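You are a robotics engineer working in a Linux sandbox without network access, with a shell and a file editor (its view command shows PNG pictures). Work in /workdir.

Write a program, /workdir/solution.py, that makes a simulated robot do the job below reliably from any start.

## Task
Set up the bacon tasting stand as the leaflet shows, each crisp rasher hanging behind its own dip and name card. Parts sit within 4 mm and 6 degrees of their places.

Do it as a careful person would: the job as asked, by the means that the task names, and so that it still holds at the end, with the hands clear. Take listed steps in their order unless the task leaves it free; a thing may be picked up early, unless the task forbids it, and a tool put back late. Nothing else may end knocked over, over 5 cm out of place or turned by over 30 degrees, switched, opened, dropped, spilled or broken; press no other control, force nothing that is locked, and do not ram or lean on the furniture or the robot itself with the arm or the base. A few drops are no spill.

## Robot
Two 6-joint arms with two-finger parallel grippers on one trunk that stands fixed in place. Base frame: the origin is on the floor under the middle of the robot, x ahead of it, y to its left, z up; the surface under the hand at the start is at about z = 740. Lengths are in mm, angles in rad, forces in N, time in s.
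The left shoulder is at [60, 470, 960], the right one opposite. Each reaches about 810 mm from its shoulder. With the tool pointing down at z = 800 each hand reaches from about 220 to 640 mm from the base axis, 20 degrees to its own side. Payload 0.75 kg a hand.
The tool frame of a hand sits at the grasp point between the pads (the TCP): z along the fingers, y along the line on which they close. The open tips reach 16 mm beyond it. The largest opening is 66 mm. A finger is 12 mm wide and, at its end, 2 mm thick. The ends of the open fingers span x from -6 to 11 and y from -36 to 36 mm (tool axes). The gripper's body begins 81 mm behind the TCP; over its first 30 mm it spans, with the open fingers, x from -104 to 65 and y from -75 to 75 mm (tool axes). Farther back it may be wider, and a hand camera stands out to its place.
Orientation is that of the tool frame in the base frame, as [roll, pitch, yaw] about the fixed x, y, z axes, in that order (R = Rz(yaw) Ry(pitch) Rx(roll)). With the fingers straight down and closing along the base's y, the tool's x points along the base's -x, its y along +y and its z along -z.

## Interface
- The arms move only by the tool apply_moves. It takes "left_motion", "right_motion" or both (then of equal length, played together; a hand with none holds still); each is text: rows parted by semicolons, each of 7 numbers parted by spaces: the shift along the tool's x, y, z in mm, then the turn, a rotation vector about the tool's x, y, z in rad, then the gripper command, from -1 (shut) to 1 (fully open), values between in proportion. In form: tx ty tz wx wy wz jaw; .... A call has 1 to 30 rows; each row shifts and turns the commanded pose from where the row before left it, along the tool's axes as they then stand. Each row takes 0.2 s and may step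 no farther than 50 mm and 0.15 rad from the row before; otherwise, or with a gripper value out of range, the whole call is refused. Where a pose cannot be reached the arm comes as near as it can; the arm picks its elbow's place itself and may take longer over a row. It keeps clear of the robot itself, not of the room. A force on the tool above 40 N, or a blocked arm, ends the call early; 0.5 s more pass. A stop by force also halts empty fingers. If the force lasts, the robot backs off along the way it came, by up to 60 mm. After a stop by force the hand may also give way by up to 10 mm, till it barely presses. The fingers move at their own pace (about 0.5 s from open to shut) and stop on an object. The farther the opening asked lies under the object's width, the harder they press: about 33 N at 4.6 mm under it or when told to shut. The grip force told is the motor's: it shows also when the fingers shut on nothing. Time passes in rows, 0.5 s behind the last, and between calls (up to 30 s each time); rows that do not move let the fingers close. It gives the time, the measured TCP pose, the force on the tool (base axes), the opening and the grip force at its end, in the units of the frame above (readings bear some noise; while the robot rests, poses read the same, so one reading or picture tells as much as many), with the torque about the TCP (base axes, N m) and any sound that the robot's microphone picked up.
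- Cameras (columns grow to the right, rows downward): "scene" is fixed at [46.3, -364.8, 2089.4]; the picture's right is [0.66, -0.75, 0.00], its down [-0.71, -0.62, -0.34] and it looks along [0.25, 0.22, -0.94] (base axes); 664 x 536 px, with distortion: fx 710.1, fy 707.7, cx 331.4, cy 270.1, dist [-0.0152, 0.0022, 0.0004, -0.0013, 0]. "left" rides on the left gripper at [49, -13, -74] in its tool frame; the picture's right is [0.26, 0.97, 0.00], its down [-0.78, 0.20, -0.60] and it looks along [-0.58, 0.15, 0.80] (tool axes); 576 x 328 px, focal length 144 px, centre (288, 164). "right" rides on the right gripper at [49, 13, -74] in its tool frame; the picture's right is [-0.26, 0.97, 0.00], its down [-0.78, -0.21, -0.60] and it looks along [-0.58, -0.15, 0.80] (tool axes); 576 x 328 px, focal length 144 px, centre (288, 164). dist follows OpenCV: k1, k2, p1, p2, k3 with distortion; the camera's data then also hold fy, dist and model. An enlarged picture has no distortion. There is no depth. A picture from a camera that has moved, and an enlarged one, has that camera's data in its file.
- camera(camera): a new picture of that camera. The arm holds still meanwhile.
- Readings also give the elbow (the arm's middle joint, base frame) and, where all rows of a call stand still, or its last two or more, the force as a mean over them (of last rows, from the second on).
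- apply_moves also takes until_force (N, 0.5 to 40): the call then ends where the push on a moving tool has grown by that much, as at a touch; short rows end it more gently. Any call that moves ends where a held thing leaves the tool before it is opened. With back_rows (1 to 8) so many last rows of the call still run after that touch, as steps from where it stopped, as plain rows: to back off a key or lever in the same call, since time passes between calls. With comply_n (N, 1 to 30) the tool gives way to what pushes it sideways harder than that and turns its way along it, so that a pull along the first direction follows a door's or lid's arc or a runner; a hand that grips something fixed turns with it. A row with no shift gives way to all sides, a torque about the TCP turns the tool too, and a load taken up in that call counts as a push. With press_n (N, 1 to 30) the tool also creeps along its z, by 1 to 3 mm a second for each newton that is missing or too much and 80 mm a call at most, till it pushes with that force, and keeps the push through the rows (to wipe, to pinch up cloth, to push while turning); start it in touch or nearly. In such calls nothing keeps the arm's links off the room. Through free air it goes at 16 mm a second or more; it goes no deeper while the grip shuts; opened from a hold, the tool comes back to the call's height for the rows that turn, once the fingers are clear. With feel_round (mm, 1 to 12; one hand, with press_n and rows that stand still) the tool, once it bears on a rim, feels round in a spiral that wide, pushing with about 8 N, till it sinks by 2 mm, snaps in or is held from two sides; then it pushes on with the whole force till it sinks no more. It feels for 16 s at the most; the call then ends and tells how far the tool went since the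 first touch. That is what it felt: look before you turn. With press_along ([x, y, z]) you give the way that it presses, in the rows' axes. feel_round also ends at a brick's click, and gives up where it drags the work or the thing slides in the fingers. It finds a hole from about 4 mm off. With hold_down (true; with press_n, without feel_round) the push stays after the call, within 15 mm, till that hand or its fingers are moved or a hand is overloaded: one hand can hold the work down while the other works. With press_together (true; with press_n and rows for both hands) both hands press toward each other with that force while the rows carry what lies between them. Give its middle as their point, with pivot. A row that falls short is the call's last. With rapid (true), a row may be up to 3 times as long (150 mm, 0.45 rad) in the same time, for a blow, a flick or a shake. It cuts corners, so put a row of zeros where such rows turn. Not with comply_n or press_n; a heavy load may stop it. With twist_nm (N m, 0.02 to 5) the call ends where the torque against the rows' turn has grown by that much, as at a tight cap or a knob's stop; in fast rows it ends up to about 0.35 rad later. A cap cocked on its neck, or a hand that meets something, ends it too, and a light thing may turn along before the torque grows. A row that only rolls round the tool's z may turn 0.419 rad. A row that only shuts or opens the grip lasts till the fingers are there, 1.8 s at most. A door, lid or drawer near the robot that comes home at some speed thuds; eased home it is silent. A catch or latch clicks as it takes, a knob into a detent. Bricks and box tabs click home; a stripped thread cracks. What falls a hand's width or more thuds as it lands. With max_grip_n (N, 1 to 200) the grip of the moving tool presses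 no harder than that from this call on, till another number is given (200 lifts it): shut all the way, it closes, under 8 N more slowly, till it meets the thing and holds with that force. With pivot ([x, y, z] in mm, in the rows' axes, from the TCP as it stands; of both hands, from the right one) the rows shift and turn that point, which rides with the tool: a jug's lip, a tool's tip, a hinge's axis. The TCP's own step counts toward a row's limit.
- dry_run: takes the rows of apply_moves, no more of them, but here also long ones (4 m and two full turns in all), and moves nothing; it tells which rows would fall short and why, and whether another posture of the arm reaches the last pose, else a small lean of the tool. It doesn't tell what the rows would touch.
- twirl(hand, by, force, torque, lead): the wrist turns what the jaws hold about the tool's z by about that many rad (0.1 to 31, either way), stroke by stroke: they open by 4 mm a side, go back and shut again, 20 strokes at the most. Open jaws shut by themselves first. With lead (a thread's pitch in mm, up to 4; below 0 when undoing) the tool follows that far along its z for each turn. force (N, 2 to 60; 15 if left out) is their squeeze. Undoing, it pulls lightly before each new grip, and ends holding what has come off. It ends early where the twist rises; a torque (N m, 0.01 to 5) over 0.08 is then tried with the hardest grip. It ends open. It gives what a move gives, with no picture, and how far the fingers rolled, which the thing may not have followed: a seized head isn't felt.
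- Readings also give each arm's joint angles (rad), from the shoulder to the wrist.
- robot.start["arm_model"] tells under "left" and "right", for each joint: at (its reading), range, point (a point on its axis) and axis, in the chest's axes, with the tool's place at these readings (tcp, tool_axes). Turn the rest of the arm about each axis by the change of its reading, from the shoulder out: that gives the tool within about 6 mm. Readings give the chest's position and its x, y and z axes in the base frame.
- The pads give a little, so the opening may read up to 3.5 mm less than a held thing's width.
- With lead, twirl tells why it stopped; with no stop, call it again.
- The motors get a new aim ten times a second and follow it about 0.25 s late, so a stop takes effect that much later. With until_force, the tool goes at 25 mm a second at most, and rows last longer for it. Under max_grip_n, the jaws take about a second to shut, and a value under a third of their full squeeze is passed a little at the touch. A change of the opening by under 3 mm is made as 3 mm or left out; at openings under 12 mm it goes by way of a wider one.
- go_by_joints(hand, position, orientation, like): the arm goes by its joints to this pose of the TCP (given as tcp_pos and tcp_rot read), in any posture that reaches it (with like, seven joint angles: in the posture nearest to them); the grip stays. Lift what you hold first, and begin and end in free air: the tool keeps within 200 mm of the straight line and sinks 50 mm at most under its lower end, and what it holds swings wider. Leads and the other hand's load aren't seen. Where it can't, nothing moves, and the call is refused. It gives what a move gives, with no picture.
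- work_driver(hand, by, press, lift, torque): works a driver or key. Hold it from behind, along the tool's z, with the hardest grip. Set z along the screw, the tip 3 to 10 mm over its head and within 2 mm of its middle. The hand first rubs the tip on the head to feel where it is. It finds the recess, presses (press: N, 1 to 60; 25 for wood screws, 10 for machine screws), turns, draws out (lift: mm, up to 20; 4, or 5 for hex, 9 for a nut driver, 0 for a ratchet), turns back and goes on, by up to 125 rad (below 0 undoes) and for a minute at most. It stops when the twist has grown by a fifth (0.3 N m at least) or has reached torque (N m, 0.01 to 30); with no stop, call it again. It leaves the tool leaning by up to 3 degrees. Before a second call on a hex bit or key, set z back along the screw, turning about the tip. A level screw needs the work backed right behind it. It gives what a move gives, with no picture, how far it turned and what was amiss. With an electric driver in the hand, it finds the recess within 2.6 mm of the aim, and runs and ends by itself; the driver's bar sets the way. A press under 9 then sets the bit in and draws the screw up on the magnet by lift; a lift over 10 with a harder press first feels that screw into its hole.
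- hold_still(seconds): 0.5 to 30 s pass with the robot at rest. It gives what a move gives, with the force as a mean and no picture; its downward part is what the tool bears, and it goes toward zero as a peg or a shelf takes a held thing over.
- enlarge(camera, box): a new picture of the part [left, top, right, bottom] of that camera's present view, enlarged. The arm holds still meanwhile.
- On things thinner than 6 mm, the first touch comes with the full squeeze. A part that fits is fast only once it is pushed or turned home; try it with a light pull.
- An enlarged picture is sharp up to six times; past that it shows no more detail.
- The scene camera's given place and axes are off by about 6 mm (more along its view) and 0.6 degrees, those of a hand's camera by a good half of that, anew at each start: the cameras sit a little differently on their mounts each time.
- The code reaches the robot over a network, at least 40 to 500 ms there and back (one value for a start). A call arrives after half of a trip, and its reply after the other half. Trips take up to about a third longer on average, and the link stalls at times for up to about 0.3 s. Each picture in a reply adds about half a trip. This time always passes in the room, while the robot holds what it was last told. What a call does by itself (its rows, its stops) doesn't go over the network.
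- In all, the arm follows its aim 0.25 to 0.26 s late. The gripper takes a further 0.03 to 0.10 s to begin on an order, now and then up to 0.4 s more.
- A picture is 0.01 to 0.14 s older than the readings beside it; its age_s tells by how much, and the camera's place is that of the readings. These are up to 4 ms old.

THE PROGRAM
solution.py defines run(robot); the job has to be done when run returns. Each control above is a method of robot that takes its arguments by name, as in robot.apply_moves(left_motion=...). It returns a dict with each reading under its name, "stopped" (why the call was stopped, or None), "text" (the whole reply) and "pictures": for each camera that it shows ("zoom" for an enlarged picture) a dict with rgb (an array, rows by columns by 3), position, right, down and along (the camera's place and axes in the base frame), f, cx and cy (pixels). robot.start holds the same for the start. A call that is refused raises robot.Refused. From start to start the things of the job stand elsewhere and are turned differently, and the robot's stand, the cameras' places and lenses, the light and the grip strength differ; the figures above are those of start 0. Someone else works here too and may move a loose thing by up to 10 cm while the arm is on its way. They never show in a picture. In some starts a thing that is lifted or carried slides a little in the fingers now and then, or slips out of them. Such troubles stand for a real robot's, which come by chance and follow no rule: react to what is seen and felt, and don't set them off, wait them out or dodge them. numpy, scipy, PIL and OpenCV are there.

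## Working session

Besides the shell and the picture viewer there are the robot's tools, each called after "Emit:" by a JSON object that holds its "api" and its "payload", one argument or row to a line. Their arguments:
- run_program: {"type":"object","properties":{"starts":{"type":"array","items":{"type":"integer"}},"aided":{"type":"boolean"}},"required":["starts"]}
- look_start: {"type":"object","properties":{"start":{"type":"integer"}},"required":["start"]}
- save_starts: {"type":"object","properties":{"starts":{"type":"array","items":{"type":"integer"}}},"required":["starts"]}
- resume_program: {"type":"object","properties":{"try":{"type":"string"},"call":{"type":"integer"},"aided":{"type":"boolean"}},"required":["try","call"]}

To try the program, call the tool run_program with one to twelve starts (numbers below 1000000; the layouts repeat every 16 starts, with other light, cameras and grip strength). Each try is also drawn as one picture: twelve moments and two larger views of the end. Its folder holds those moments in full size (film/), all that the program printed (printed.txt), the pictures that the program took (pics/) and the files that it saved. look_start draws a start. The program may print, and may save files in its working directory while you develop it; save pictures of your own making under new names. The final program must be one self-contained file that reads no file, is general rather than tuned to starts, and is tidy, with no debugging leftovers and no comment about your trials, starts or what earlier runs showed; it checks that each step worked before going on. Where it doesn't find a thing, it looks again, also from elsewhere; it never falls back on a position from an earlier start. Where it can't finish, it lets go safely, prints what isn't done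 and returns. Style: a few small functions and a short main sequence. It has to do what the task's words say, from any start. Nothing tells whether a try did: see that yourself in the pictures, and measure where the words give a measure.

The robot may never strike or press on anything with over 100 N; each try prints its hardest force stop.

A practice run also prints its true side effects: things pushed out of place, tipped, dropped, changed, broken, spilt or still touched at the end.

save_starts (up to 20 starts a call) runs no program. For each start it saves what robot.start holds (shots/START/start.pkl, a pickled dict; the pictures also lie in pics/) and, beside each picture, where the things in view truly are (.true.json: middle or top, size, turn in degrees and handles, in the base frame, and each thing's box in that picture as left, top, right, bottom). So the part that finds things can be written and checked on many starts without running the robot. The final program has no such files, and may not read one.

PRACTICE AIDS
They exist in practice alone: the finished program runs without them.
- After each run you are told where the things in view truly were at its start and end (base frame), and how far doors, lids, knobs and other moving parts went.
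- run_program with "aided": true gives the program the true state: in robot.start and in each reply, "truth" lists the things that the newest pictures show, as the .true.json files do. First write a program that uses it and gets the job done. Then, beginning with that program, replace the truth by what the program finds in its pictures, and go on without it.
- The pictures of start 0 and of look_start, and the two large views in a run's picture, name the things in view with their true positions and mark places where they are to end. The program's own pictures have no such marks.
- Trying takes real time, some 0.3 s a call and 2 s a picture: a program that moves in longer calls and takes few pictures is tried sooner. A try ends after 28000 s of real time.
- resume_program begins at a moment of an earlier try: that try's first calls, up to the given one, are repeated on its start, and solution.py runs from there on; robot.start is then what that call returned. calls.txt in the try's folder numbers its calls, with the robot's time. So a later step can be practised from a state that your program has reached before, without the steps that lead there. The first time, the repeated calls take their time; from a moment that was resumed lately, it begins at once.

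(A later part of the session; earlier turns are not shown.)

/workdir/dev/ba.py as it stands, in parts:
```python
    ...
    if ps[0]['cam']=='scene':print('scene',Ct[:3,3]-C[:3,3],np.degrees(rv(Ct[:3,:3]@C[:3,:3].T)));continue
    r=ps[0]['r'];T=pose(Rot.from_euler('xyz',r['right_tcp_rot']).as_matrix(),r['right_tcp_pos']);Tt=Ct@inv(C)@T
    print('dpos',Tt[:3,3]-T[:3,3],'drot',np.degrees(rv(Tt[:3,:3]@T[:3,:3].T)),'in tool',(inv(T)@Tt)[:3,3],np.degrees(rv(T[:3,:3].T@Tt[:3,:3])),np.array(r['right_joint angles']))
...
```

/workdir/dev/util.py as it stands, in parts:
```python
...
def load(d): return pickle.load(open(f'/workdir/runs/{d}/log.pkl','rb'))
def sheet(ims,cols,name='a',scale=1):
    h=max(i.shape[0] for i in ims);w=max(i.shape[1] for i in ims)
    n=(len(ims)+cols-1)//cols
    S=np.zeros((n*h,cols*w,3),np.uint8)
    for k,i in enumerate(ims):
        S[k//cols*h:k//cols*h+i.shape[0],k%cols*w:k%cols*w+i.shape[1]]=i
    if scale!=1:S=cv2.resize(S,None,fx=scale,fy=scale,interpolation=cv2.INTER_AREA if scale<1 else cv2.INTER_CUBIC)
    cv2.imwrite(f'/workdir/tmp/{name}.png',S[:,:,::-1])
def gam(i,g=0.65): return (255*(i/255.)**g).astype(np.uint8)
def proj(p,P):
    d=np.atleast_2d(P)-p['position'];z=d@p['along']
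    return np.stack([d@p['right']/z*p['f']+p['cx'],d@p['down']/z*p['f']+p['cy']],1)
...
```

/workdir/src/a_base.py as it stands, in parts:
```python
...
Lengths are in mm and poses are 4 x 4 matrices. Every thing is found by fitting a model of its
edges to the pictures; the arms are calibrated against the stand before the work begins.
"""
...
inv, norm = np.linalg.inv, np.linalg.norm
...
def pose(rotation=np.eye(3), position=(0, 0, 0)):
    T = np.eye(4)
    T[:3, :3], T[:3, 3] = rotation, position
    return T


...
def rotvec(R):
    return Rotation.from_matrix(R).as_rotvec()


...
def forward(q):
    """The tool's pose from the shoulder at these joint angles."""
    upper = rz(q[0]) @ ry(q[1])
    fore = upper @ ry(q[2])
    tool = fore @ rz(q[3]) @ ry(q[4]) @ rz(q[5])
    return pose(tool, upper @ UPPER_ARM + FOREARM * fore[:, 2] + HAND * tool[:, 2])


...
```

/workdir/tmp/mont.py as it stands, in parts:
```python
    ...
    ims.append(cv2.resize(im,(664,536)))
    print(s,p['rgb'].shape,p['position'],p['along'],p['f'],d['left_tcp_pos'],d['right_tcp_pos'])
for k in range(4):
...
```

View /workdir/start0/pics/000_scene.png

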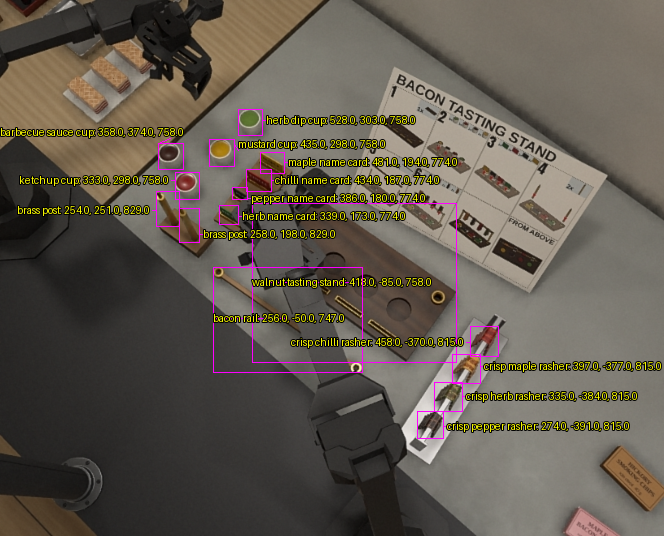

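```bash
cd /workdir/dev; cat > lay.py <<'E'
from util import *
import json
ims=[]
for k in range(16):
    s=pickle.load(open(f'../shots/{k}/start.pkl','rb'))
    p=s['pictures']['scene'];im=gam(p['rgb']).copy()
    cv2.putText(im,str(k),(10,40),0,1.3,(255,255,0),3);ims.append(im)
    T=json.load(open(f'../shots/{k}/pics/000_scene.true.json'))['things']
    print(k,np.round(p['position']),round(p['f']),'L',s['left_tcp_pos'],'R',s['right_tcp_pos'])
    print('   ',' '.join('%s(%d,%d|%d)'%(t['name'].replace('crisp ','').replace('name ','').replace('walnut tasting ','').replace('brass ','').replace('bacon ','').replace(' ','_')[:9],*t['centre'][:2],t['yaw']) for t in sorted(T,key=lambda t:t['name'].split()[-1])))
sheet(ims[:9],3,'a',0.9);sheet(ims[9:],3,'b',0.9)
E
python lay.py
```

```text
0 [  46. -365. 2089.] 710 L [420.9, 324.9, 1008.2] R [282.6, -56.4, 1051.4]
    maple_car(481,194|-82) pepper_ca(386,180|-82) chilli_ca(434,187|-82) herb_card(339,173|-82) mustard_c(435,298|74) barbecue_(358,374|-95) ketchup_c(333,298|80) herb_dip_(528,303|-90) post(254,251|-85) post(258,198|-85) rail(256,-50|96) maple_ras(397,-377|7) pepper_ra(274,-391|7) chilli_ra(458,-370|7) herb_rash(335,-384|7) stand(418,-85|-86)
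1 [ 167. -148. 1841.] 582 L [358.2, 215.8, 1000.9] R [283.2, -47.2, 952.7]
    maple_car(567,221|-85) pepper_ca(471,213|-85) chilli_ca(519,217|-85) herb_card(423,209|-85) mustard_c(702,236|108) barbecue_(345,274|21) ketchup_c(423,333|53) herb_dip_(692,363|-118) post(336,186|-86) post(340,132|-86) rail(306,-127|84) maple_ras(555,-399|-5) pepper_ra(431,-388|-5) chilli_ra(616,-405|-5) herb_rash(493,-393|-5) stand(489,-79|-97)
2 [ 209. -260. 1781.] 615 L [364.7, 204.1, 1004.0] R [338.0, -99.6, 1008.1]
    maple_car(527,207|-89) pepper_ca(431,205|-89) chilli_ca(479,206|-89) herb_card(383,204|-89) mustard_c(437,320|67) barbecue_(644,202|49) ketchup_c(623,286|-106) herb_dip_(649,119|53) post(307,260|-108) post(290,208|-108) rail(313,-75|-87) maple_ras(519,-422|10) pepper_ra(397,-444|10) chilli_ra(580,-411|10) herb_rash(458,-433|10) stand(449,-76|-85)
3 [ 224. -140. 1774.] 604 L [390.3, 243.6, 988.9] R [338.8, -94.7, 978.0]
    maple_car(509,134|-92) pepper_ca(413,138|-92) chilli_ca(461,136|-92) herb_card(365,140|-92) mustard_c(716,153|60) barbecue_(622,203|35) ketchup_c(320,304|126) herb_dip_(471,276|-103) post(286,224|-115) post(263,175|-115) rail(576,-76|-86) maple_ras(521,-411|-1) pepper_ra(397,-409|-1) chilli_ra(583,-412|-1) herb_rash(459,-410|-1) stand(377,-136|-96)
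4 [ 194. -266. 1816.] 583 L [380.6, 171.6, 985.2] R [274.0, -91.3, 1077.1]
    maple_car(525,111|-101) pepper_ca(431,130|-101) chilli_ca(478,120|-101) herb_card(384,139|-101) mustard_c(432,279|168) barbecue_(567,295|-75) ketchup_c(237,286|-30) herb_dip_(566,-77|-38) post(277,169|-83) post(284,116|-83) rail(254,-151|-101) maple_ras(406,-462|-4) pepper_ra(283,-453|-4) chilli_ra(468,-466|-4) herb_rash(345,-457|-4) stand(422,-148|-90)
5 [ 121. -204. 1835.] 584 L [327.8, 260.5, 1083.7] R [338.7, -96.9, 1004.0]
    maple_car(488,200|-85) pepper_ca(392,191|-85) chilli_ca(440,196|-85) herb_card(344,186|-85) mustard_c(456,317|114) barbecue_(659,304|-157) ketchup_c(340,294|-67) herb_dip_(581,260|108) post(271,188|-108) post(254,136|-108) rail(257,-144|-88) maple_ras(436,-437|-9) pepper_ra(313,-417|-9) chilli_ra(497,-447|-9) herb_rash(375,-427|-9) stand(465,-71|-86)
6 [ 112. -255. 1812.] 590 L [335.6, 111.5, 1006.5] R [366.3, -261.9, 1068.3]
    maple_car(555,65|-107) pepper_ca(463,94|-107) chilli_ca(509,80|-107) herb_card(418,109|-107) mustard_c(322,95|161) barbecue_(460,199|31) ketchup_c(248,202|-89) herb_dip_(655,142|-66) post(244,60|-90) post(243,6|-90) rail(287,-266|-92) maple_ras(472,-575|19) pepper_ra(355,-615|19) chilli_ra(531,-555|19) herb_rash(414,-595|19) stand(448,-246|-103)
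7 [ 229. -364. 1751.] 600 L [447.7, 327.8, 1024.5] R [337.9, -98.3, 1024.0]
    maple_car(562,217|-85) pepper_ca(467,209|-85) chilli_ca(515,213|-85) herb_card(419,205|-85) mustard_c(304,321|-120) barbecue_(645,209|-3) ketchup_c(530,313|62) herb_dip_(645,119|-68) post(304,197|-65) post(326,147|-65) rail(320,-157|-82) maple_ras(590,-415|15) pepper_ra(470,-446|15) chilli_ra(650,-399|15) herb_rash(530,-431|15) stand(467,-104|-90)
8 [ 158. -313. 1808.] 588 L [335.3, 111.8, 1018.3] R [331.9, -118.4, 989.8]
    maple_car(543,125|-93) pepper_ca(447,130|-93) chilli_ca(495,128|-93) herb_card(400,132|-93) mustard_c(482,290|129) barbecue_(654,101|157) ketchup_c(336,262|88) herb_dip_(722,253|95) post(308,160|-86) post(311,106|-86) rail(309,-210|-78) maple_ras(545,-489|-5) pepper_ra(422,-478|-5) chilli_ra(607,-495|-5) herb_rash(484,-484|-5) stand(523,-165|105)
9 [  88. -286. 1772.] 577 L [353.0, 224.8, 1055.0] R [337.5, -101.0, 953.0]
    maple_car(650,200|-89) pepper_ca(554,199|-89) chilli_ca(602,200|-89) herb_card(506,199|-89) mustard_c(605,22|91) barbecue_(543,357|107) ketchup_c(435,265|-77) herb_dip_(382,345|-122) post(300,206|-71) post(317,155|-71) rail(289,-90|-97) maple_ras(472,-422|21) pepper_ra(357,-467|21) chilli_ra(530,-399|21) herb_rash(415,-444|21) stand(448,-116|-93)
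10 [ 265.  -79. 1837.] 535 L [356.8, 217.6, 1041.1] R [328.0, -128.1, 1002.1]
    maple_car(599,178|-92) pepper_ca(503,182|-92) chilli_ca(551,180|-92) herb_card(455,184|-92) mustard_c(452,319|-40) barbecue_(656,-136|-6) ketchup_c(561,288|43) herb_dip_(663,250|-15) post(362,243|-83) post(368,189|-83) rail(336,-130|-88) maple_ras(611,-419|-8) pepper_ra(488,-401|-8) chilli_ra(672,-428|-8) herb_rash(549,-410|-8) stand(488,-69|-88)
11 [ 173. -284. 1790.] 574 L [336.8, 106.1, 1009.8] R [313.6, -164.1, 1035.2]
    maple_car(437,117|-85) pepper_ca(342,110|-85) chilli_ca(389,114|-85) herb_card(294,106|-85) mustard_c(648,195|26) barbecue_(488,204|-96) ketchup_c(250,214|115) herb_dip_(338,248|57) post(216,134|-91) post(214,80|-91) rail(536,-164|-90) maple_ras(434,-486|27) pepper_ra(324,-542|27) chilli_ra(489,-457|27) herb_rash(379,-514|27) stand(399,-165|-94)
12 [ 223. -223. 1802.] 530 L [284.3, 53.0, 1070.5] R [390.2, -298.9, 1068.3]
    maple_car(505,38|-89) pepper_ca(409,36|-89) chilli_ca(457,37|-89) herb_card(361,35|-89) mustard_c(588,71|111) barbecue_(404,206|50) ketchup_c(239,157|84) herb_dip_(346,120|104) post(258,-10|-108) post(241,-61|-108) rail(272,-321|75) maple_ras(385,-578|-7) pepper_ra(262,-563|-7) chilli_ra(447,-586|-7) herb_rash(324,-571|-7) stand(441,-215|-93)
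13 [ 149. -816. 1508.] 677 L [387.8, 217.9, 1022.8] R [275.7, -85.1, 1072.8]
    maple_car(553,197|-87) pepper_ca(457,193|-87) chilli_ca(505,195|-87) herb_card(409,191|-87) mustard_c(566,302|168) barbecue_(694,273|-160) ketchup_c(452,318|80) herb_dip_(689,137|-36) post(314,175|-77) post(326,123|-77) rail(320,-185|-90) maple_ras(569,-494|-24) pepper_ra(456,-444|-24) chilli_ra(626,-519|-24) herb_rash(513,-469|-24) stand(446,-115|-88)
14 [ 192. -254. 1859.] 586 L [331.4, 123.5, 1011.4] R [367.3, -198.0, 988.7]
    maple_car(531,89|-92) pepper_ca(436,92|-92) chilli_ca(484,91|-92) herb_card(388,94|-92) mustard_c(590,-6|-133) barbecue_(679,142|-128) ketchup_c(707,230|122) herb_dip_(547,230|-152) post(321,147|-99) post(313,94|-99) rail(310,-147|-93) maple_ras(574,-524|-20) pepper_ra(457,-482|-20) chilli_ra(632,-545|-20) herb_rash(515,-503|-20) stand(441,-166|-88)
15 [  94. -191. 1811.] 633 L [346.9, 64.5, 983.8] R [422.9, -260.1, 997.2]
    maple_car(488,32|-88) pepper_ca(392,29|-88) chilli_ca(440,31|-88) herb_card(344,28|-88) mustard_c(502,134|28) barbecue_(416,139|-64) ketchup_c(338,176|-165) herb_dip_(615,121|148) post(248,75|-79) post(259,22|-79) rail(298,-239|84) maple_ras(521,-575|-6) pepper_ra(398,-562|-6) chilli_ra(583,-582|-6) herb_rash(460,-568|-6) stand(465,-246|-79)
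```

View /workdir/tmp/a.png

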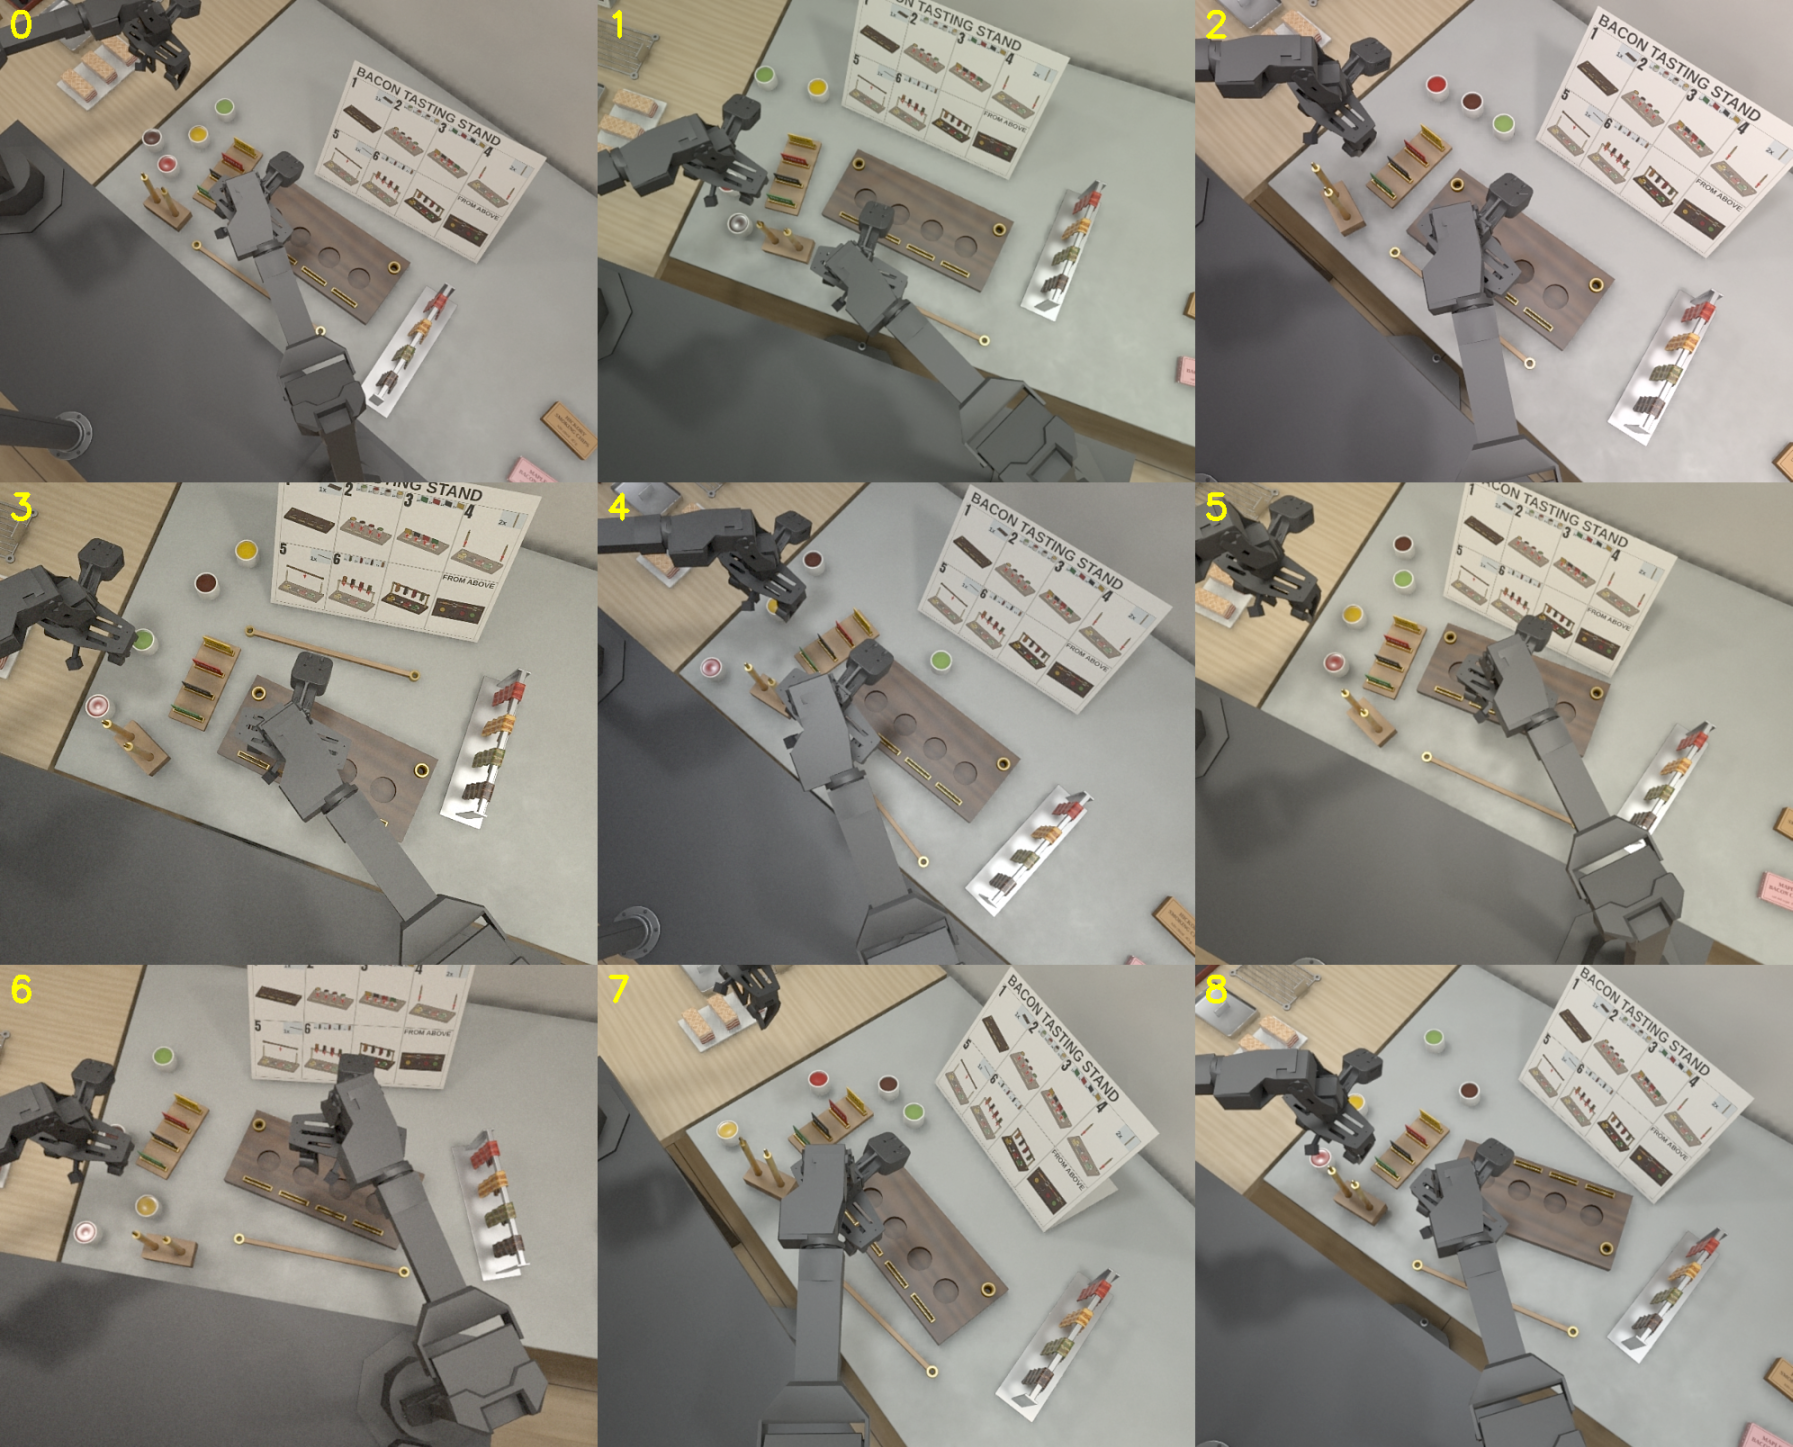

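View /workdir/tmp/b.png

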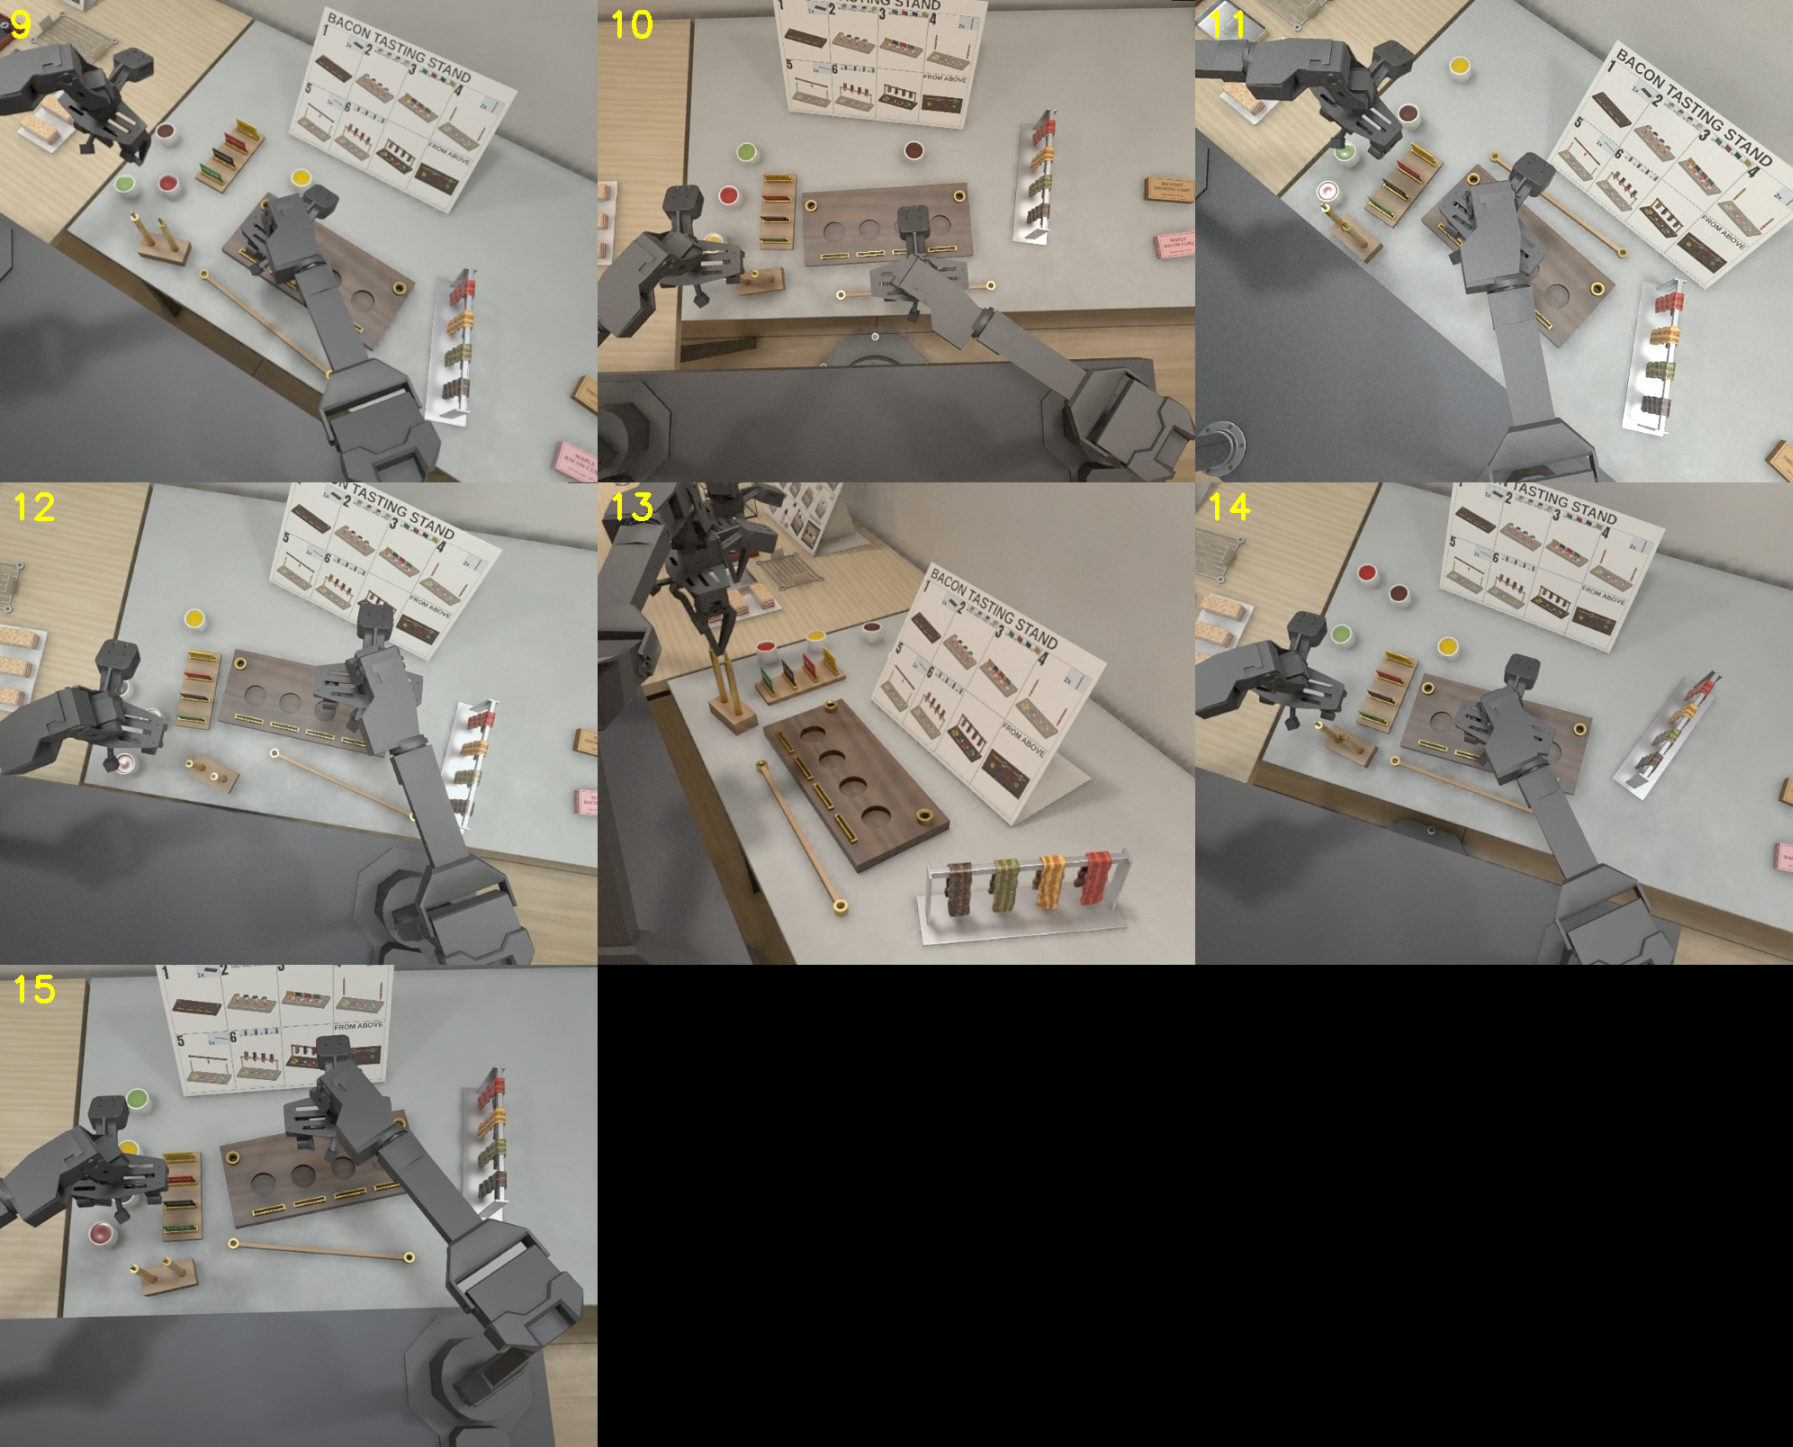

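```bash
cd /workdir/dev; cat > v1.py <<'E'
from util import *
L=load('012_start10')
for i,p in enumerate(L): print(i,p['cam'],round(p['f']),np.round(p['position']),end=' | ')
sheet([gam(L[i]['rgb']) for i in (31,32,34,35,37,38,40,41)],2,'a')
E
python v1.py
```

```text
0 right 144 [ 424. -381.  992.] | 1 right 289 [ 424. -381.  992.] | 2 right 578 [ 424. -381.  992.] | 3 right 144 [ 377. -383.  946.] | 4 right 289 [ 377. -383.  946.] | 5 right 578 [ 377. -383.  946.] | 6 right 144 [ 464. -515.  927.] | 7 right 289 [ 464. -515.  927.] | 8 right 578 [ 464. -515.  927.] | 9 right 144 [ 546. -302.  973.] | 10 right 289 [ 546. -302.  973.] | 11 right 578 [ 546. -302.  973.] | 12 right 144 [ 317. -272.  886.] | 13 right 433 [ 317. -272.  886.] | 14 right 861 [ 317. -272.  886.] | 15 right 144 [ 385. -175.  899.] | 16 right 431 [ 385. -175.  899.] | 17 right 866 [ 385. -175.  899.] | 18 right 144 [ 398. -244.  883.] | 19 right 431 [ 398. -244.  883.] | 20 right 866 [ 398. -244.  882.] | 21 right 144 [ 486. -121.  982.] | 22 right 289 [ 486. -121.  982.] | 23 right 578 [ 486. -121.  982.] | 24 left 144 [430. 169. 943.] | 25 left 289 [430. 169. 943.] | 26 left 578 [430. 169. 943.] | 27 left 144 [516. 264. 911.] | 28 left 289 [516. 264. 911.] | 29 left 578 [516. 264. 911.] | 30 left 144 [404. 321. 885.] | 31 left 289 [404. 321. 885.] | 32 left 578 [404. 321. 885.] | 33 left 144 [362. 351. 853.] | 34 left 289 [362. 351. 853.] | 35 left 578 [362. 351. 853.] | 36 left 144 [ 341.  289. 1035.] | 37 left 289 [ 341.  289. 1035.] | 38 left 578 [ 341.  289. 1035.] | 39 left 144 [239. 283. 937.] | 40 left 289 [239. 283. 937.] | 41 left 723 [239. 283. 937.] | 
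```

View /workdir/tmp/a.png

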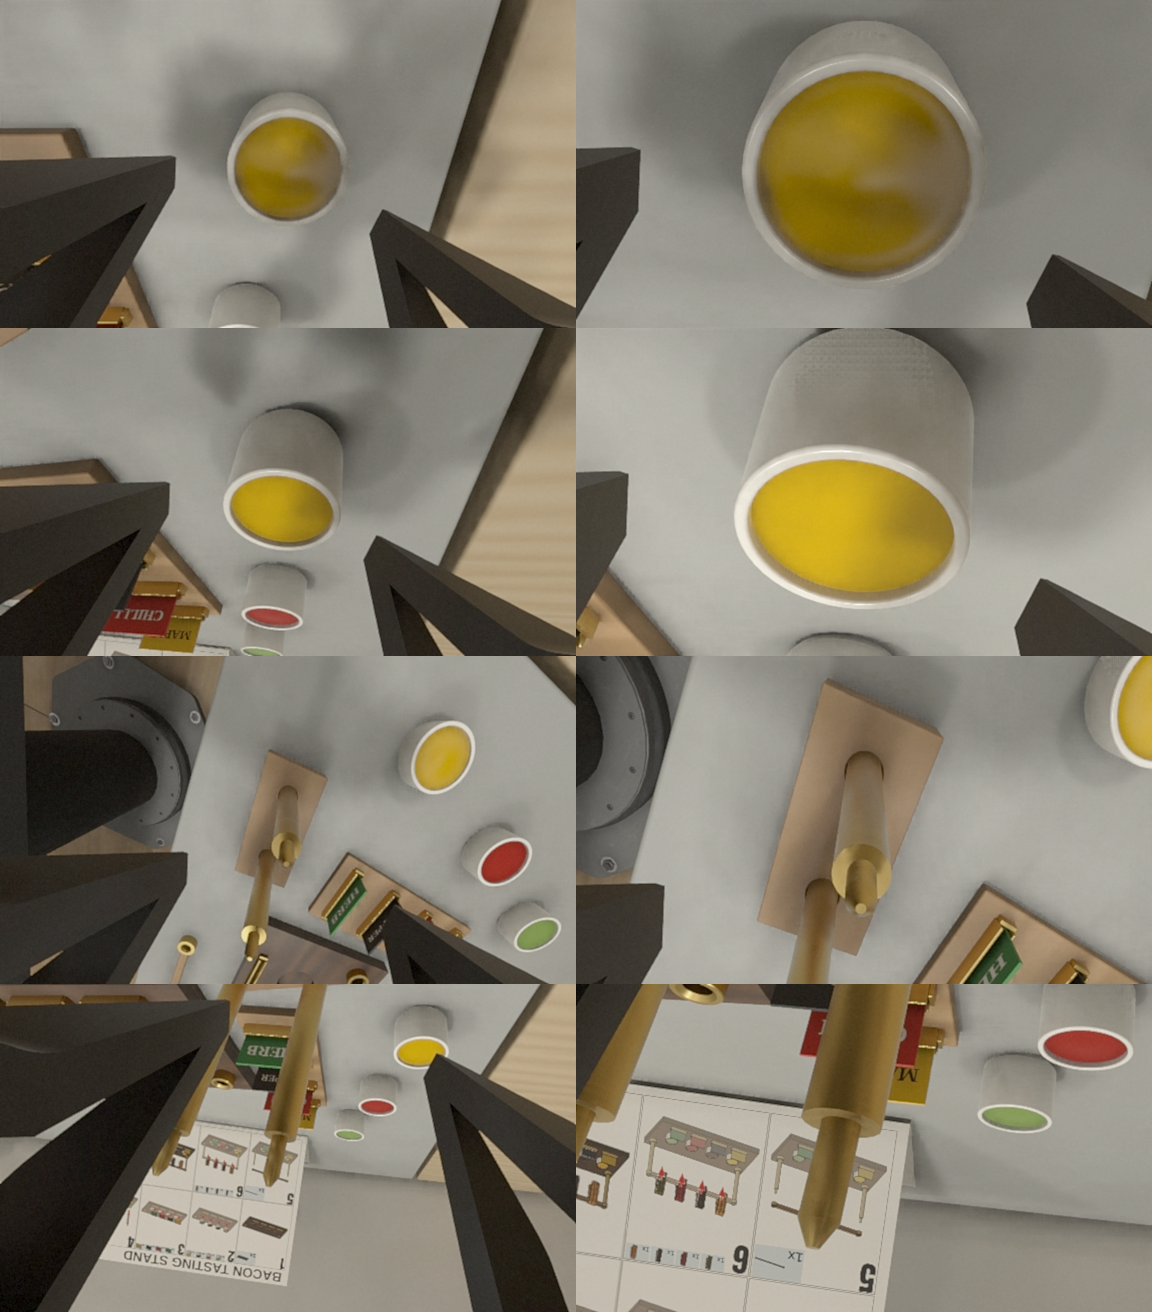

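```bash
cd /workdir/dev; cat > v1.py <<'E'
from util import *
L=load('012_start10')
sheet([gam(L[i]['rgb']) for i in (1,2,4,5,7,8,10,11,13,14,16,20,25,26,28,29)],3,'a')
E
python v1.py
```

```text
(no output)
```

View /workdir/tmp/a.png

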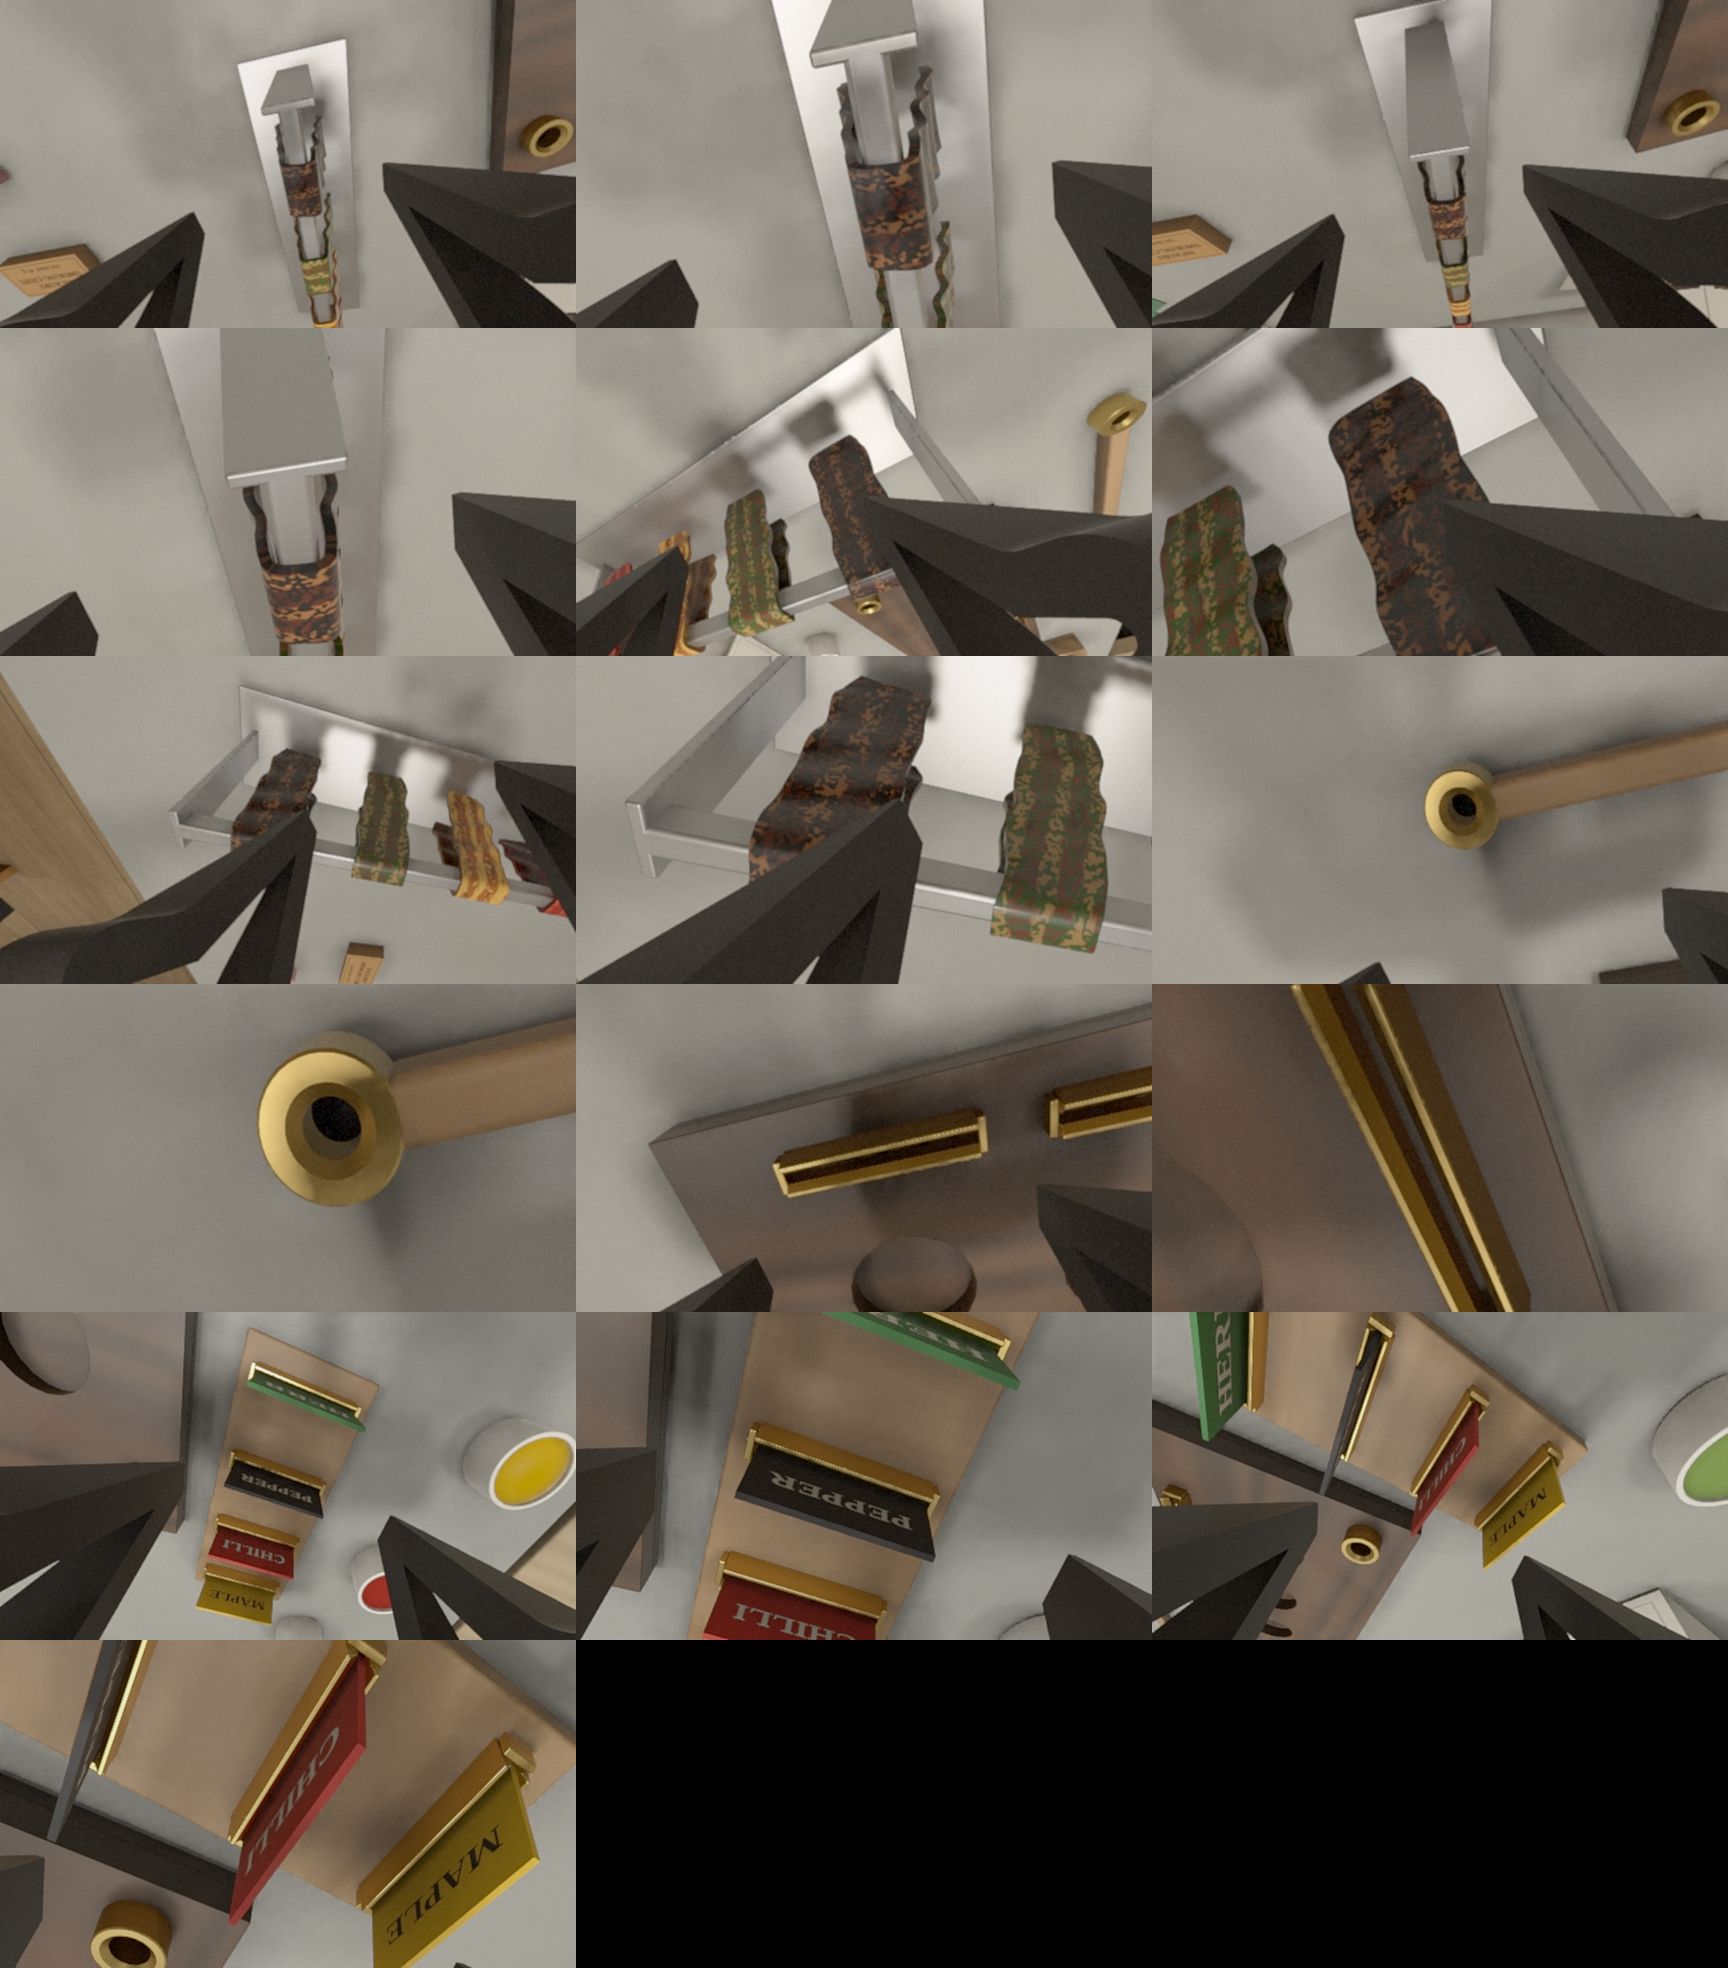

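```bash
cd /workdir/dev; cat kin0.py; cat > v2.py <<'E'
from util import *
import sys; sys.path.insert(0,'../src')
from a_base import *
for k in range(0,16,3):
    s=pickle.load(open(f'../shots/{k}/start.pkl','rb'))
    for side,sg in(('left',[-1,1,1,-1,1,-1]),('right',[1]*6)):
        q=np.delete(s[side+'_joint angles'],2)*sg
        T=pose(Rotation.from_euler('xyz',s[side+'_tcp_rot']).as_matrix(),s[side+'_tcp_pos'])
        S=T@inv(forward(q));p=s['pictures'][side]
        C=pose(np.stack([p['right'],p['down'],p['along']],1),p['position']);M=inv(T)@C
        print(k,side,S[:3,3],rotvec(S[:3,:3])*1000,'mount',M[:3,3],np.degrees(rotvec(M[:3,:3])),p['f'],p['cx'],p['cy'])
print({k:v for k,v in p.items() if k!='rgb'});print({k:v for k,v in s['pictures']['scene'].items() if k!='rgb'});print(s.keys())
L=load('012_start10');print({k:v for k,v in L[1].items() if k not in('rgb','truth','r','cmd')})
E
python v2.py
```

```text
import numpy as np
from scipy.spatial.transform import Rotation as Rot
def pose(R,p):
    T=np.eye(4);T[:3,:3]=R;T[:3,3]=p;return T
def rz(a): c,s=np.cos(a),np.sin(a);return np.array([[c,-s,0],[s,c,0],[0,0,1.]])
def ry(a): c,s=np.cos(a),np.sin(a);return np.array([[c,0,s],[0,1.,0],[-s,0,c]])
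SG={'right':np.array([1,1,1,1,1,1.]),'left':np.array([-1,1,1,-1,1,-1.])}
def joints(r,side): return np.array(r[side+'_joint angles'])[[0,1,3,4,5,6]]*SG[side]
def shoulder(side): return np.array([60,470 if side=='left' else -470,960.])
def fk(side,q,L=199.7):
    A=rz(q[0])@ry(q[1]);B=A@ry(q[2]);R=B@rz(q[3])@ry(q[4])@rz(q[5])
    return pose(R,shoulder(side)+A@[59.55,0,300]+B@[0,0,300]+L*R[:,2])
def ik(side,T,L=199.7):
    w=T[:3,3]-L*T[:3,2]-shoulder(side);a=np.hypot(59.55,300);d=np.linalg.norm(w)
    if d>=a+300: return None
    bend=np.arccos((d*d-a*a-9e4)/(600*a));q0=np.arctan2(w[1],w[0]);o=np.arctan2(59.55,300)
    q1=np.arctan2(np.hypot(w[0],w[1]),w[2])-np.arctan2(300*np.sin(bend),a+300*np.cos(bend))-o;q2=bend+o
    M=(rz(q0)@ry(q1+q2)).T@T[:3,:3]
    return np.array([q0,q1,q2,np.arctan2(M[1,2],M[0,2]),np.arccos(M[2,2]),np.arctan2(M[2,1],-M[2,0])])
if __name__=='__main__':
    import pickle,re
    np.set_printoptions(precision=4,suppress=True,linewidth=170)
    for s in (0,5,13):
        d=pickle.load(open(f'../shots/{s}/start.pkl','rb'))
        for side in('left','right'):
            m=d['arm_model'][side];T=pose(np.array(m['tool_axes']).T,np.array(m['tcp'])+[0,0,960])
            print(side,ik(side,T),np.array(m['at'])[[0,1,3,4,5,6]])
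    np.set_printoptions(precision=0)
    import sys;sys.path.insert(0,'.');from plib import tool
    np.set_printoptions(precision=0)
    for l in open('../runs/004_start0/printed.txt').read().split('\n')[5:45]:
        c=[float(x) for x in re.search(r'cmd \[(.*?)\]',l).group(1).split()];q=np.array(eval(re.search(r' q (\[.*?\])',l).group(1)))[[0,1,3,4,5,6]]
        qc=ik('right',tool(c));print(l[:6],(qc-[.64,.45,1.44,0,1.25,.64])*1000,(q-[.64,.45,1.44,0,1.25,.64])*1000,(qc-q)*1000)
0 left [ 59.6  469.97 959.73] [-0.75  0.24  1.11] mount [ 47.99 -13.14 -73.66] [-31.25 -24.01  72.47] 144.4 288.0 164.0
0 right [  59.49 -469.24  959.45] [ 0.95 -1.04 -0.59] mount [ 47.67  13.03 -74.19] [-25.68 -33.39 100.72] 144.4 288.0 164.0
3 left [ 59.79 470.09 959.6 ] [-0.61 -2.33 -0.71] mount [ 49.23 -12.65 -73.34] [-31.07 -23.86  72.51] 144.4 288.0 164.0
3 right [  59.75 -469.53  959.82] [-0.92 -1.11 -0.06] mount [ 49.25  12.82 -74.15] [-25.59 -33.31 100.85] 144.4 288.0 164.0
6 left [ 59.66 469.91 960.1 ] [-0.11  0.27  1.29] mount [ 47.68 -12.38 -73.17] [-31.17 -24.02  72.4 ] 144.4 288.0 164.0
6 right [  59.98 -470.04  960.25] [-0.63  0.25 -0.29] mount [ 47.79  13.54 -74.03] [-25.71 -33.44 100.78] 144.4 288.0 164.0
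9 left [ 59.63 469.87 960.36] [1.73 0.79 1.32] mount [ 49.53 -12.45 -73.53] [-31.07 -24.03  72.42] 144.4 288.0 164.0
9 right [  59.86 -469.95  959.61] [ 0.65 -0.36 -1.31] mount [ 49.41  13.32 -74.23] [-25.6  -33.47 100.8 ] 144.4 288.0 164.0
12 left [ 59.75 470.11 959.97] [ 0.9  -0.7   0.29] mount [ 49.19 -12.46 -73.58] [-31.15 -24.02  72.3 ] 144.4 288.0 164.0
12 right [  59.91 -469.33  959.61] [ 1.2  -0.03 -1.34] mount [ 49.39  13.64 -73.99] [-25.76 -33.48 100.64] 144.4 288.0 164.0
15 left [ 59.21 469.13 959.79] [-1.06 -0.79  2.27] mount [ 48.08 -13.43 -73.51] [-31.15 -24.07  72.39] 144.4 288.0 164.0
15 right [  60.22 -469.57  959.54] [ 0.05 -1.58 -1.31] mount [ 48.02  12.18 -74.13] [-25.7  -33.45 100.73] 144.4 288.0 164.0
{'position': array([ 376.1, -247.3, 1072. ]), 'right': array([ 0.25,  0.97, -0.02]), 'down': array([ 0.79, -0.2 ,  0.59]), 'along': array([ 0.56, -0.16, -0.81]), 'f': 144.4, 'cx': 288.0, 'cy': 164.0, 'age_s': 0.029}
{'position': array([  93.9, -191. , 1811.1]), 'right': array([-0.02, -1.  ,  0.  ]), 'down': array([-0.96,  0.02, -0.26]), 'along': array([ 0.26, -0.01, -0.97]), 'f': 632.6, 'cx': 331.4, 'cy': 270.1, 'fy': 630.4, 'dist': array([-0.02,  0.  ,  0.  , -0.  ,  0.  ]), 'model': 'radial', 'age_s': 0.1}
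dict_keys(['stopped', 'text', 'time_s', 'left_tcp_pos', 'left_tcp_rot', 'left_force', 'left_ft_torque', 'left_finger_gap', 'left_grasp_force', 'left_joint angles', 'left_elbow', 'right_tcp_pos', 'right_tcp_rot', 'right_force', 'right_ft_torque', 'right_finger_gap', 'right_grasp_force', 'right_joint angles', 'right_elbow', 'chest position', 'chest axes', 'pictures', 'arm_model'])
{'position': array([ 423.8, -381. ,  992.4]), 'right': array([0.39, 0.92, 0.02]), 'down': array([ 0.73, -0.32,  0.6 ]), 'along': array([ 0.55, -0.22, -0.8 ]), 'f': 288.8, 'cx': 282.0, 'cy': 248.0, 'age_s': 0.028, 'cam': 'right', 'tag': 'rasher'}
```

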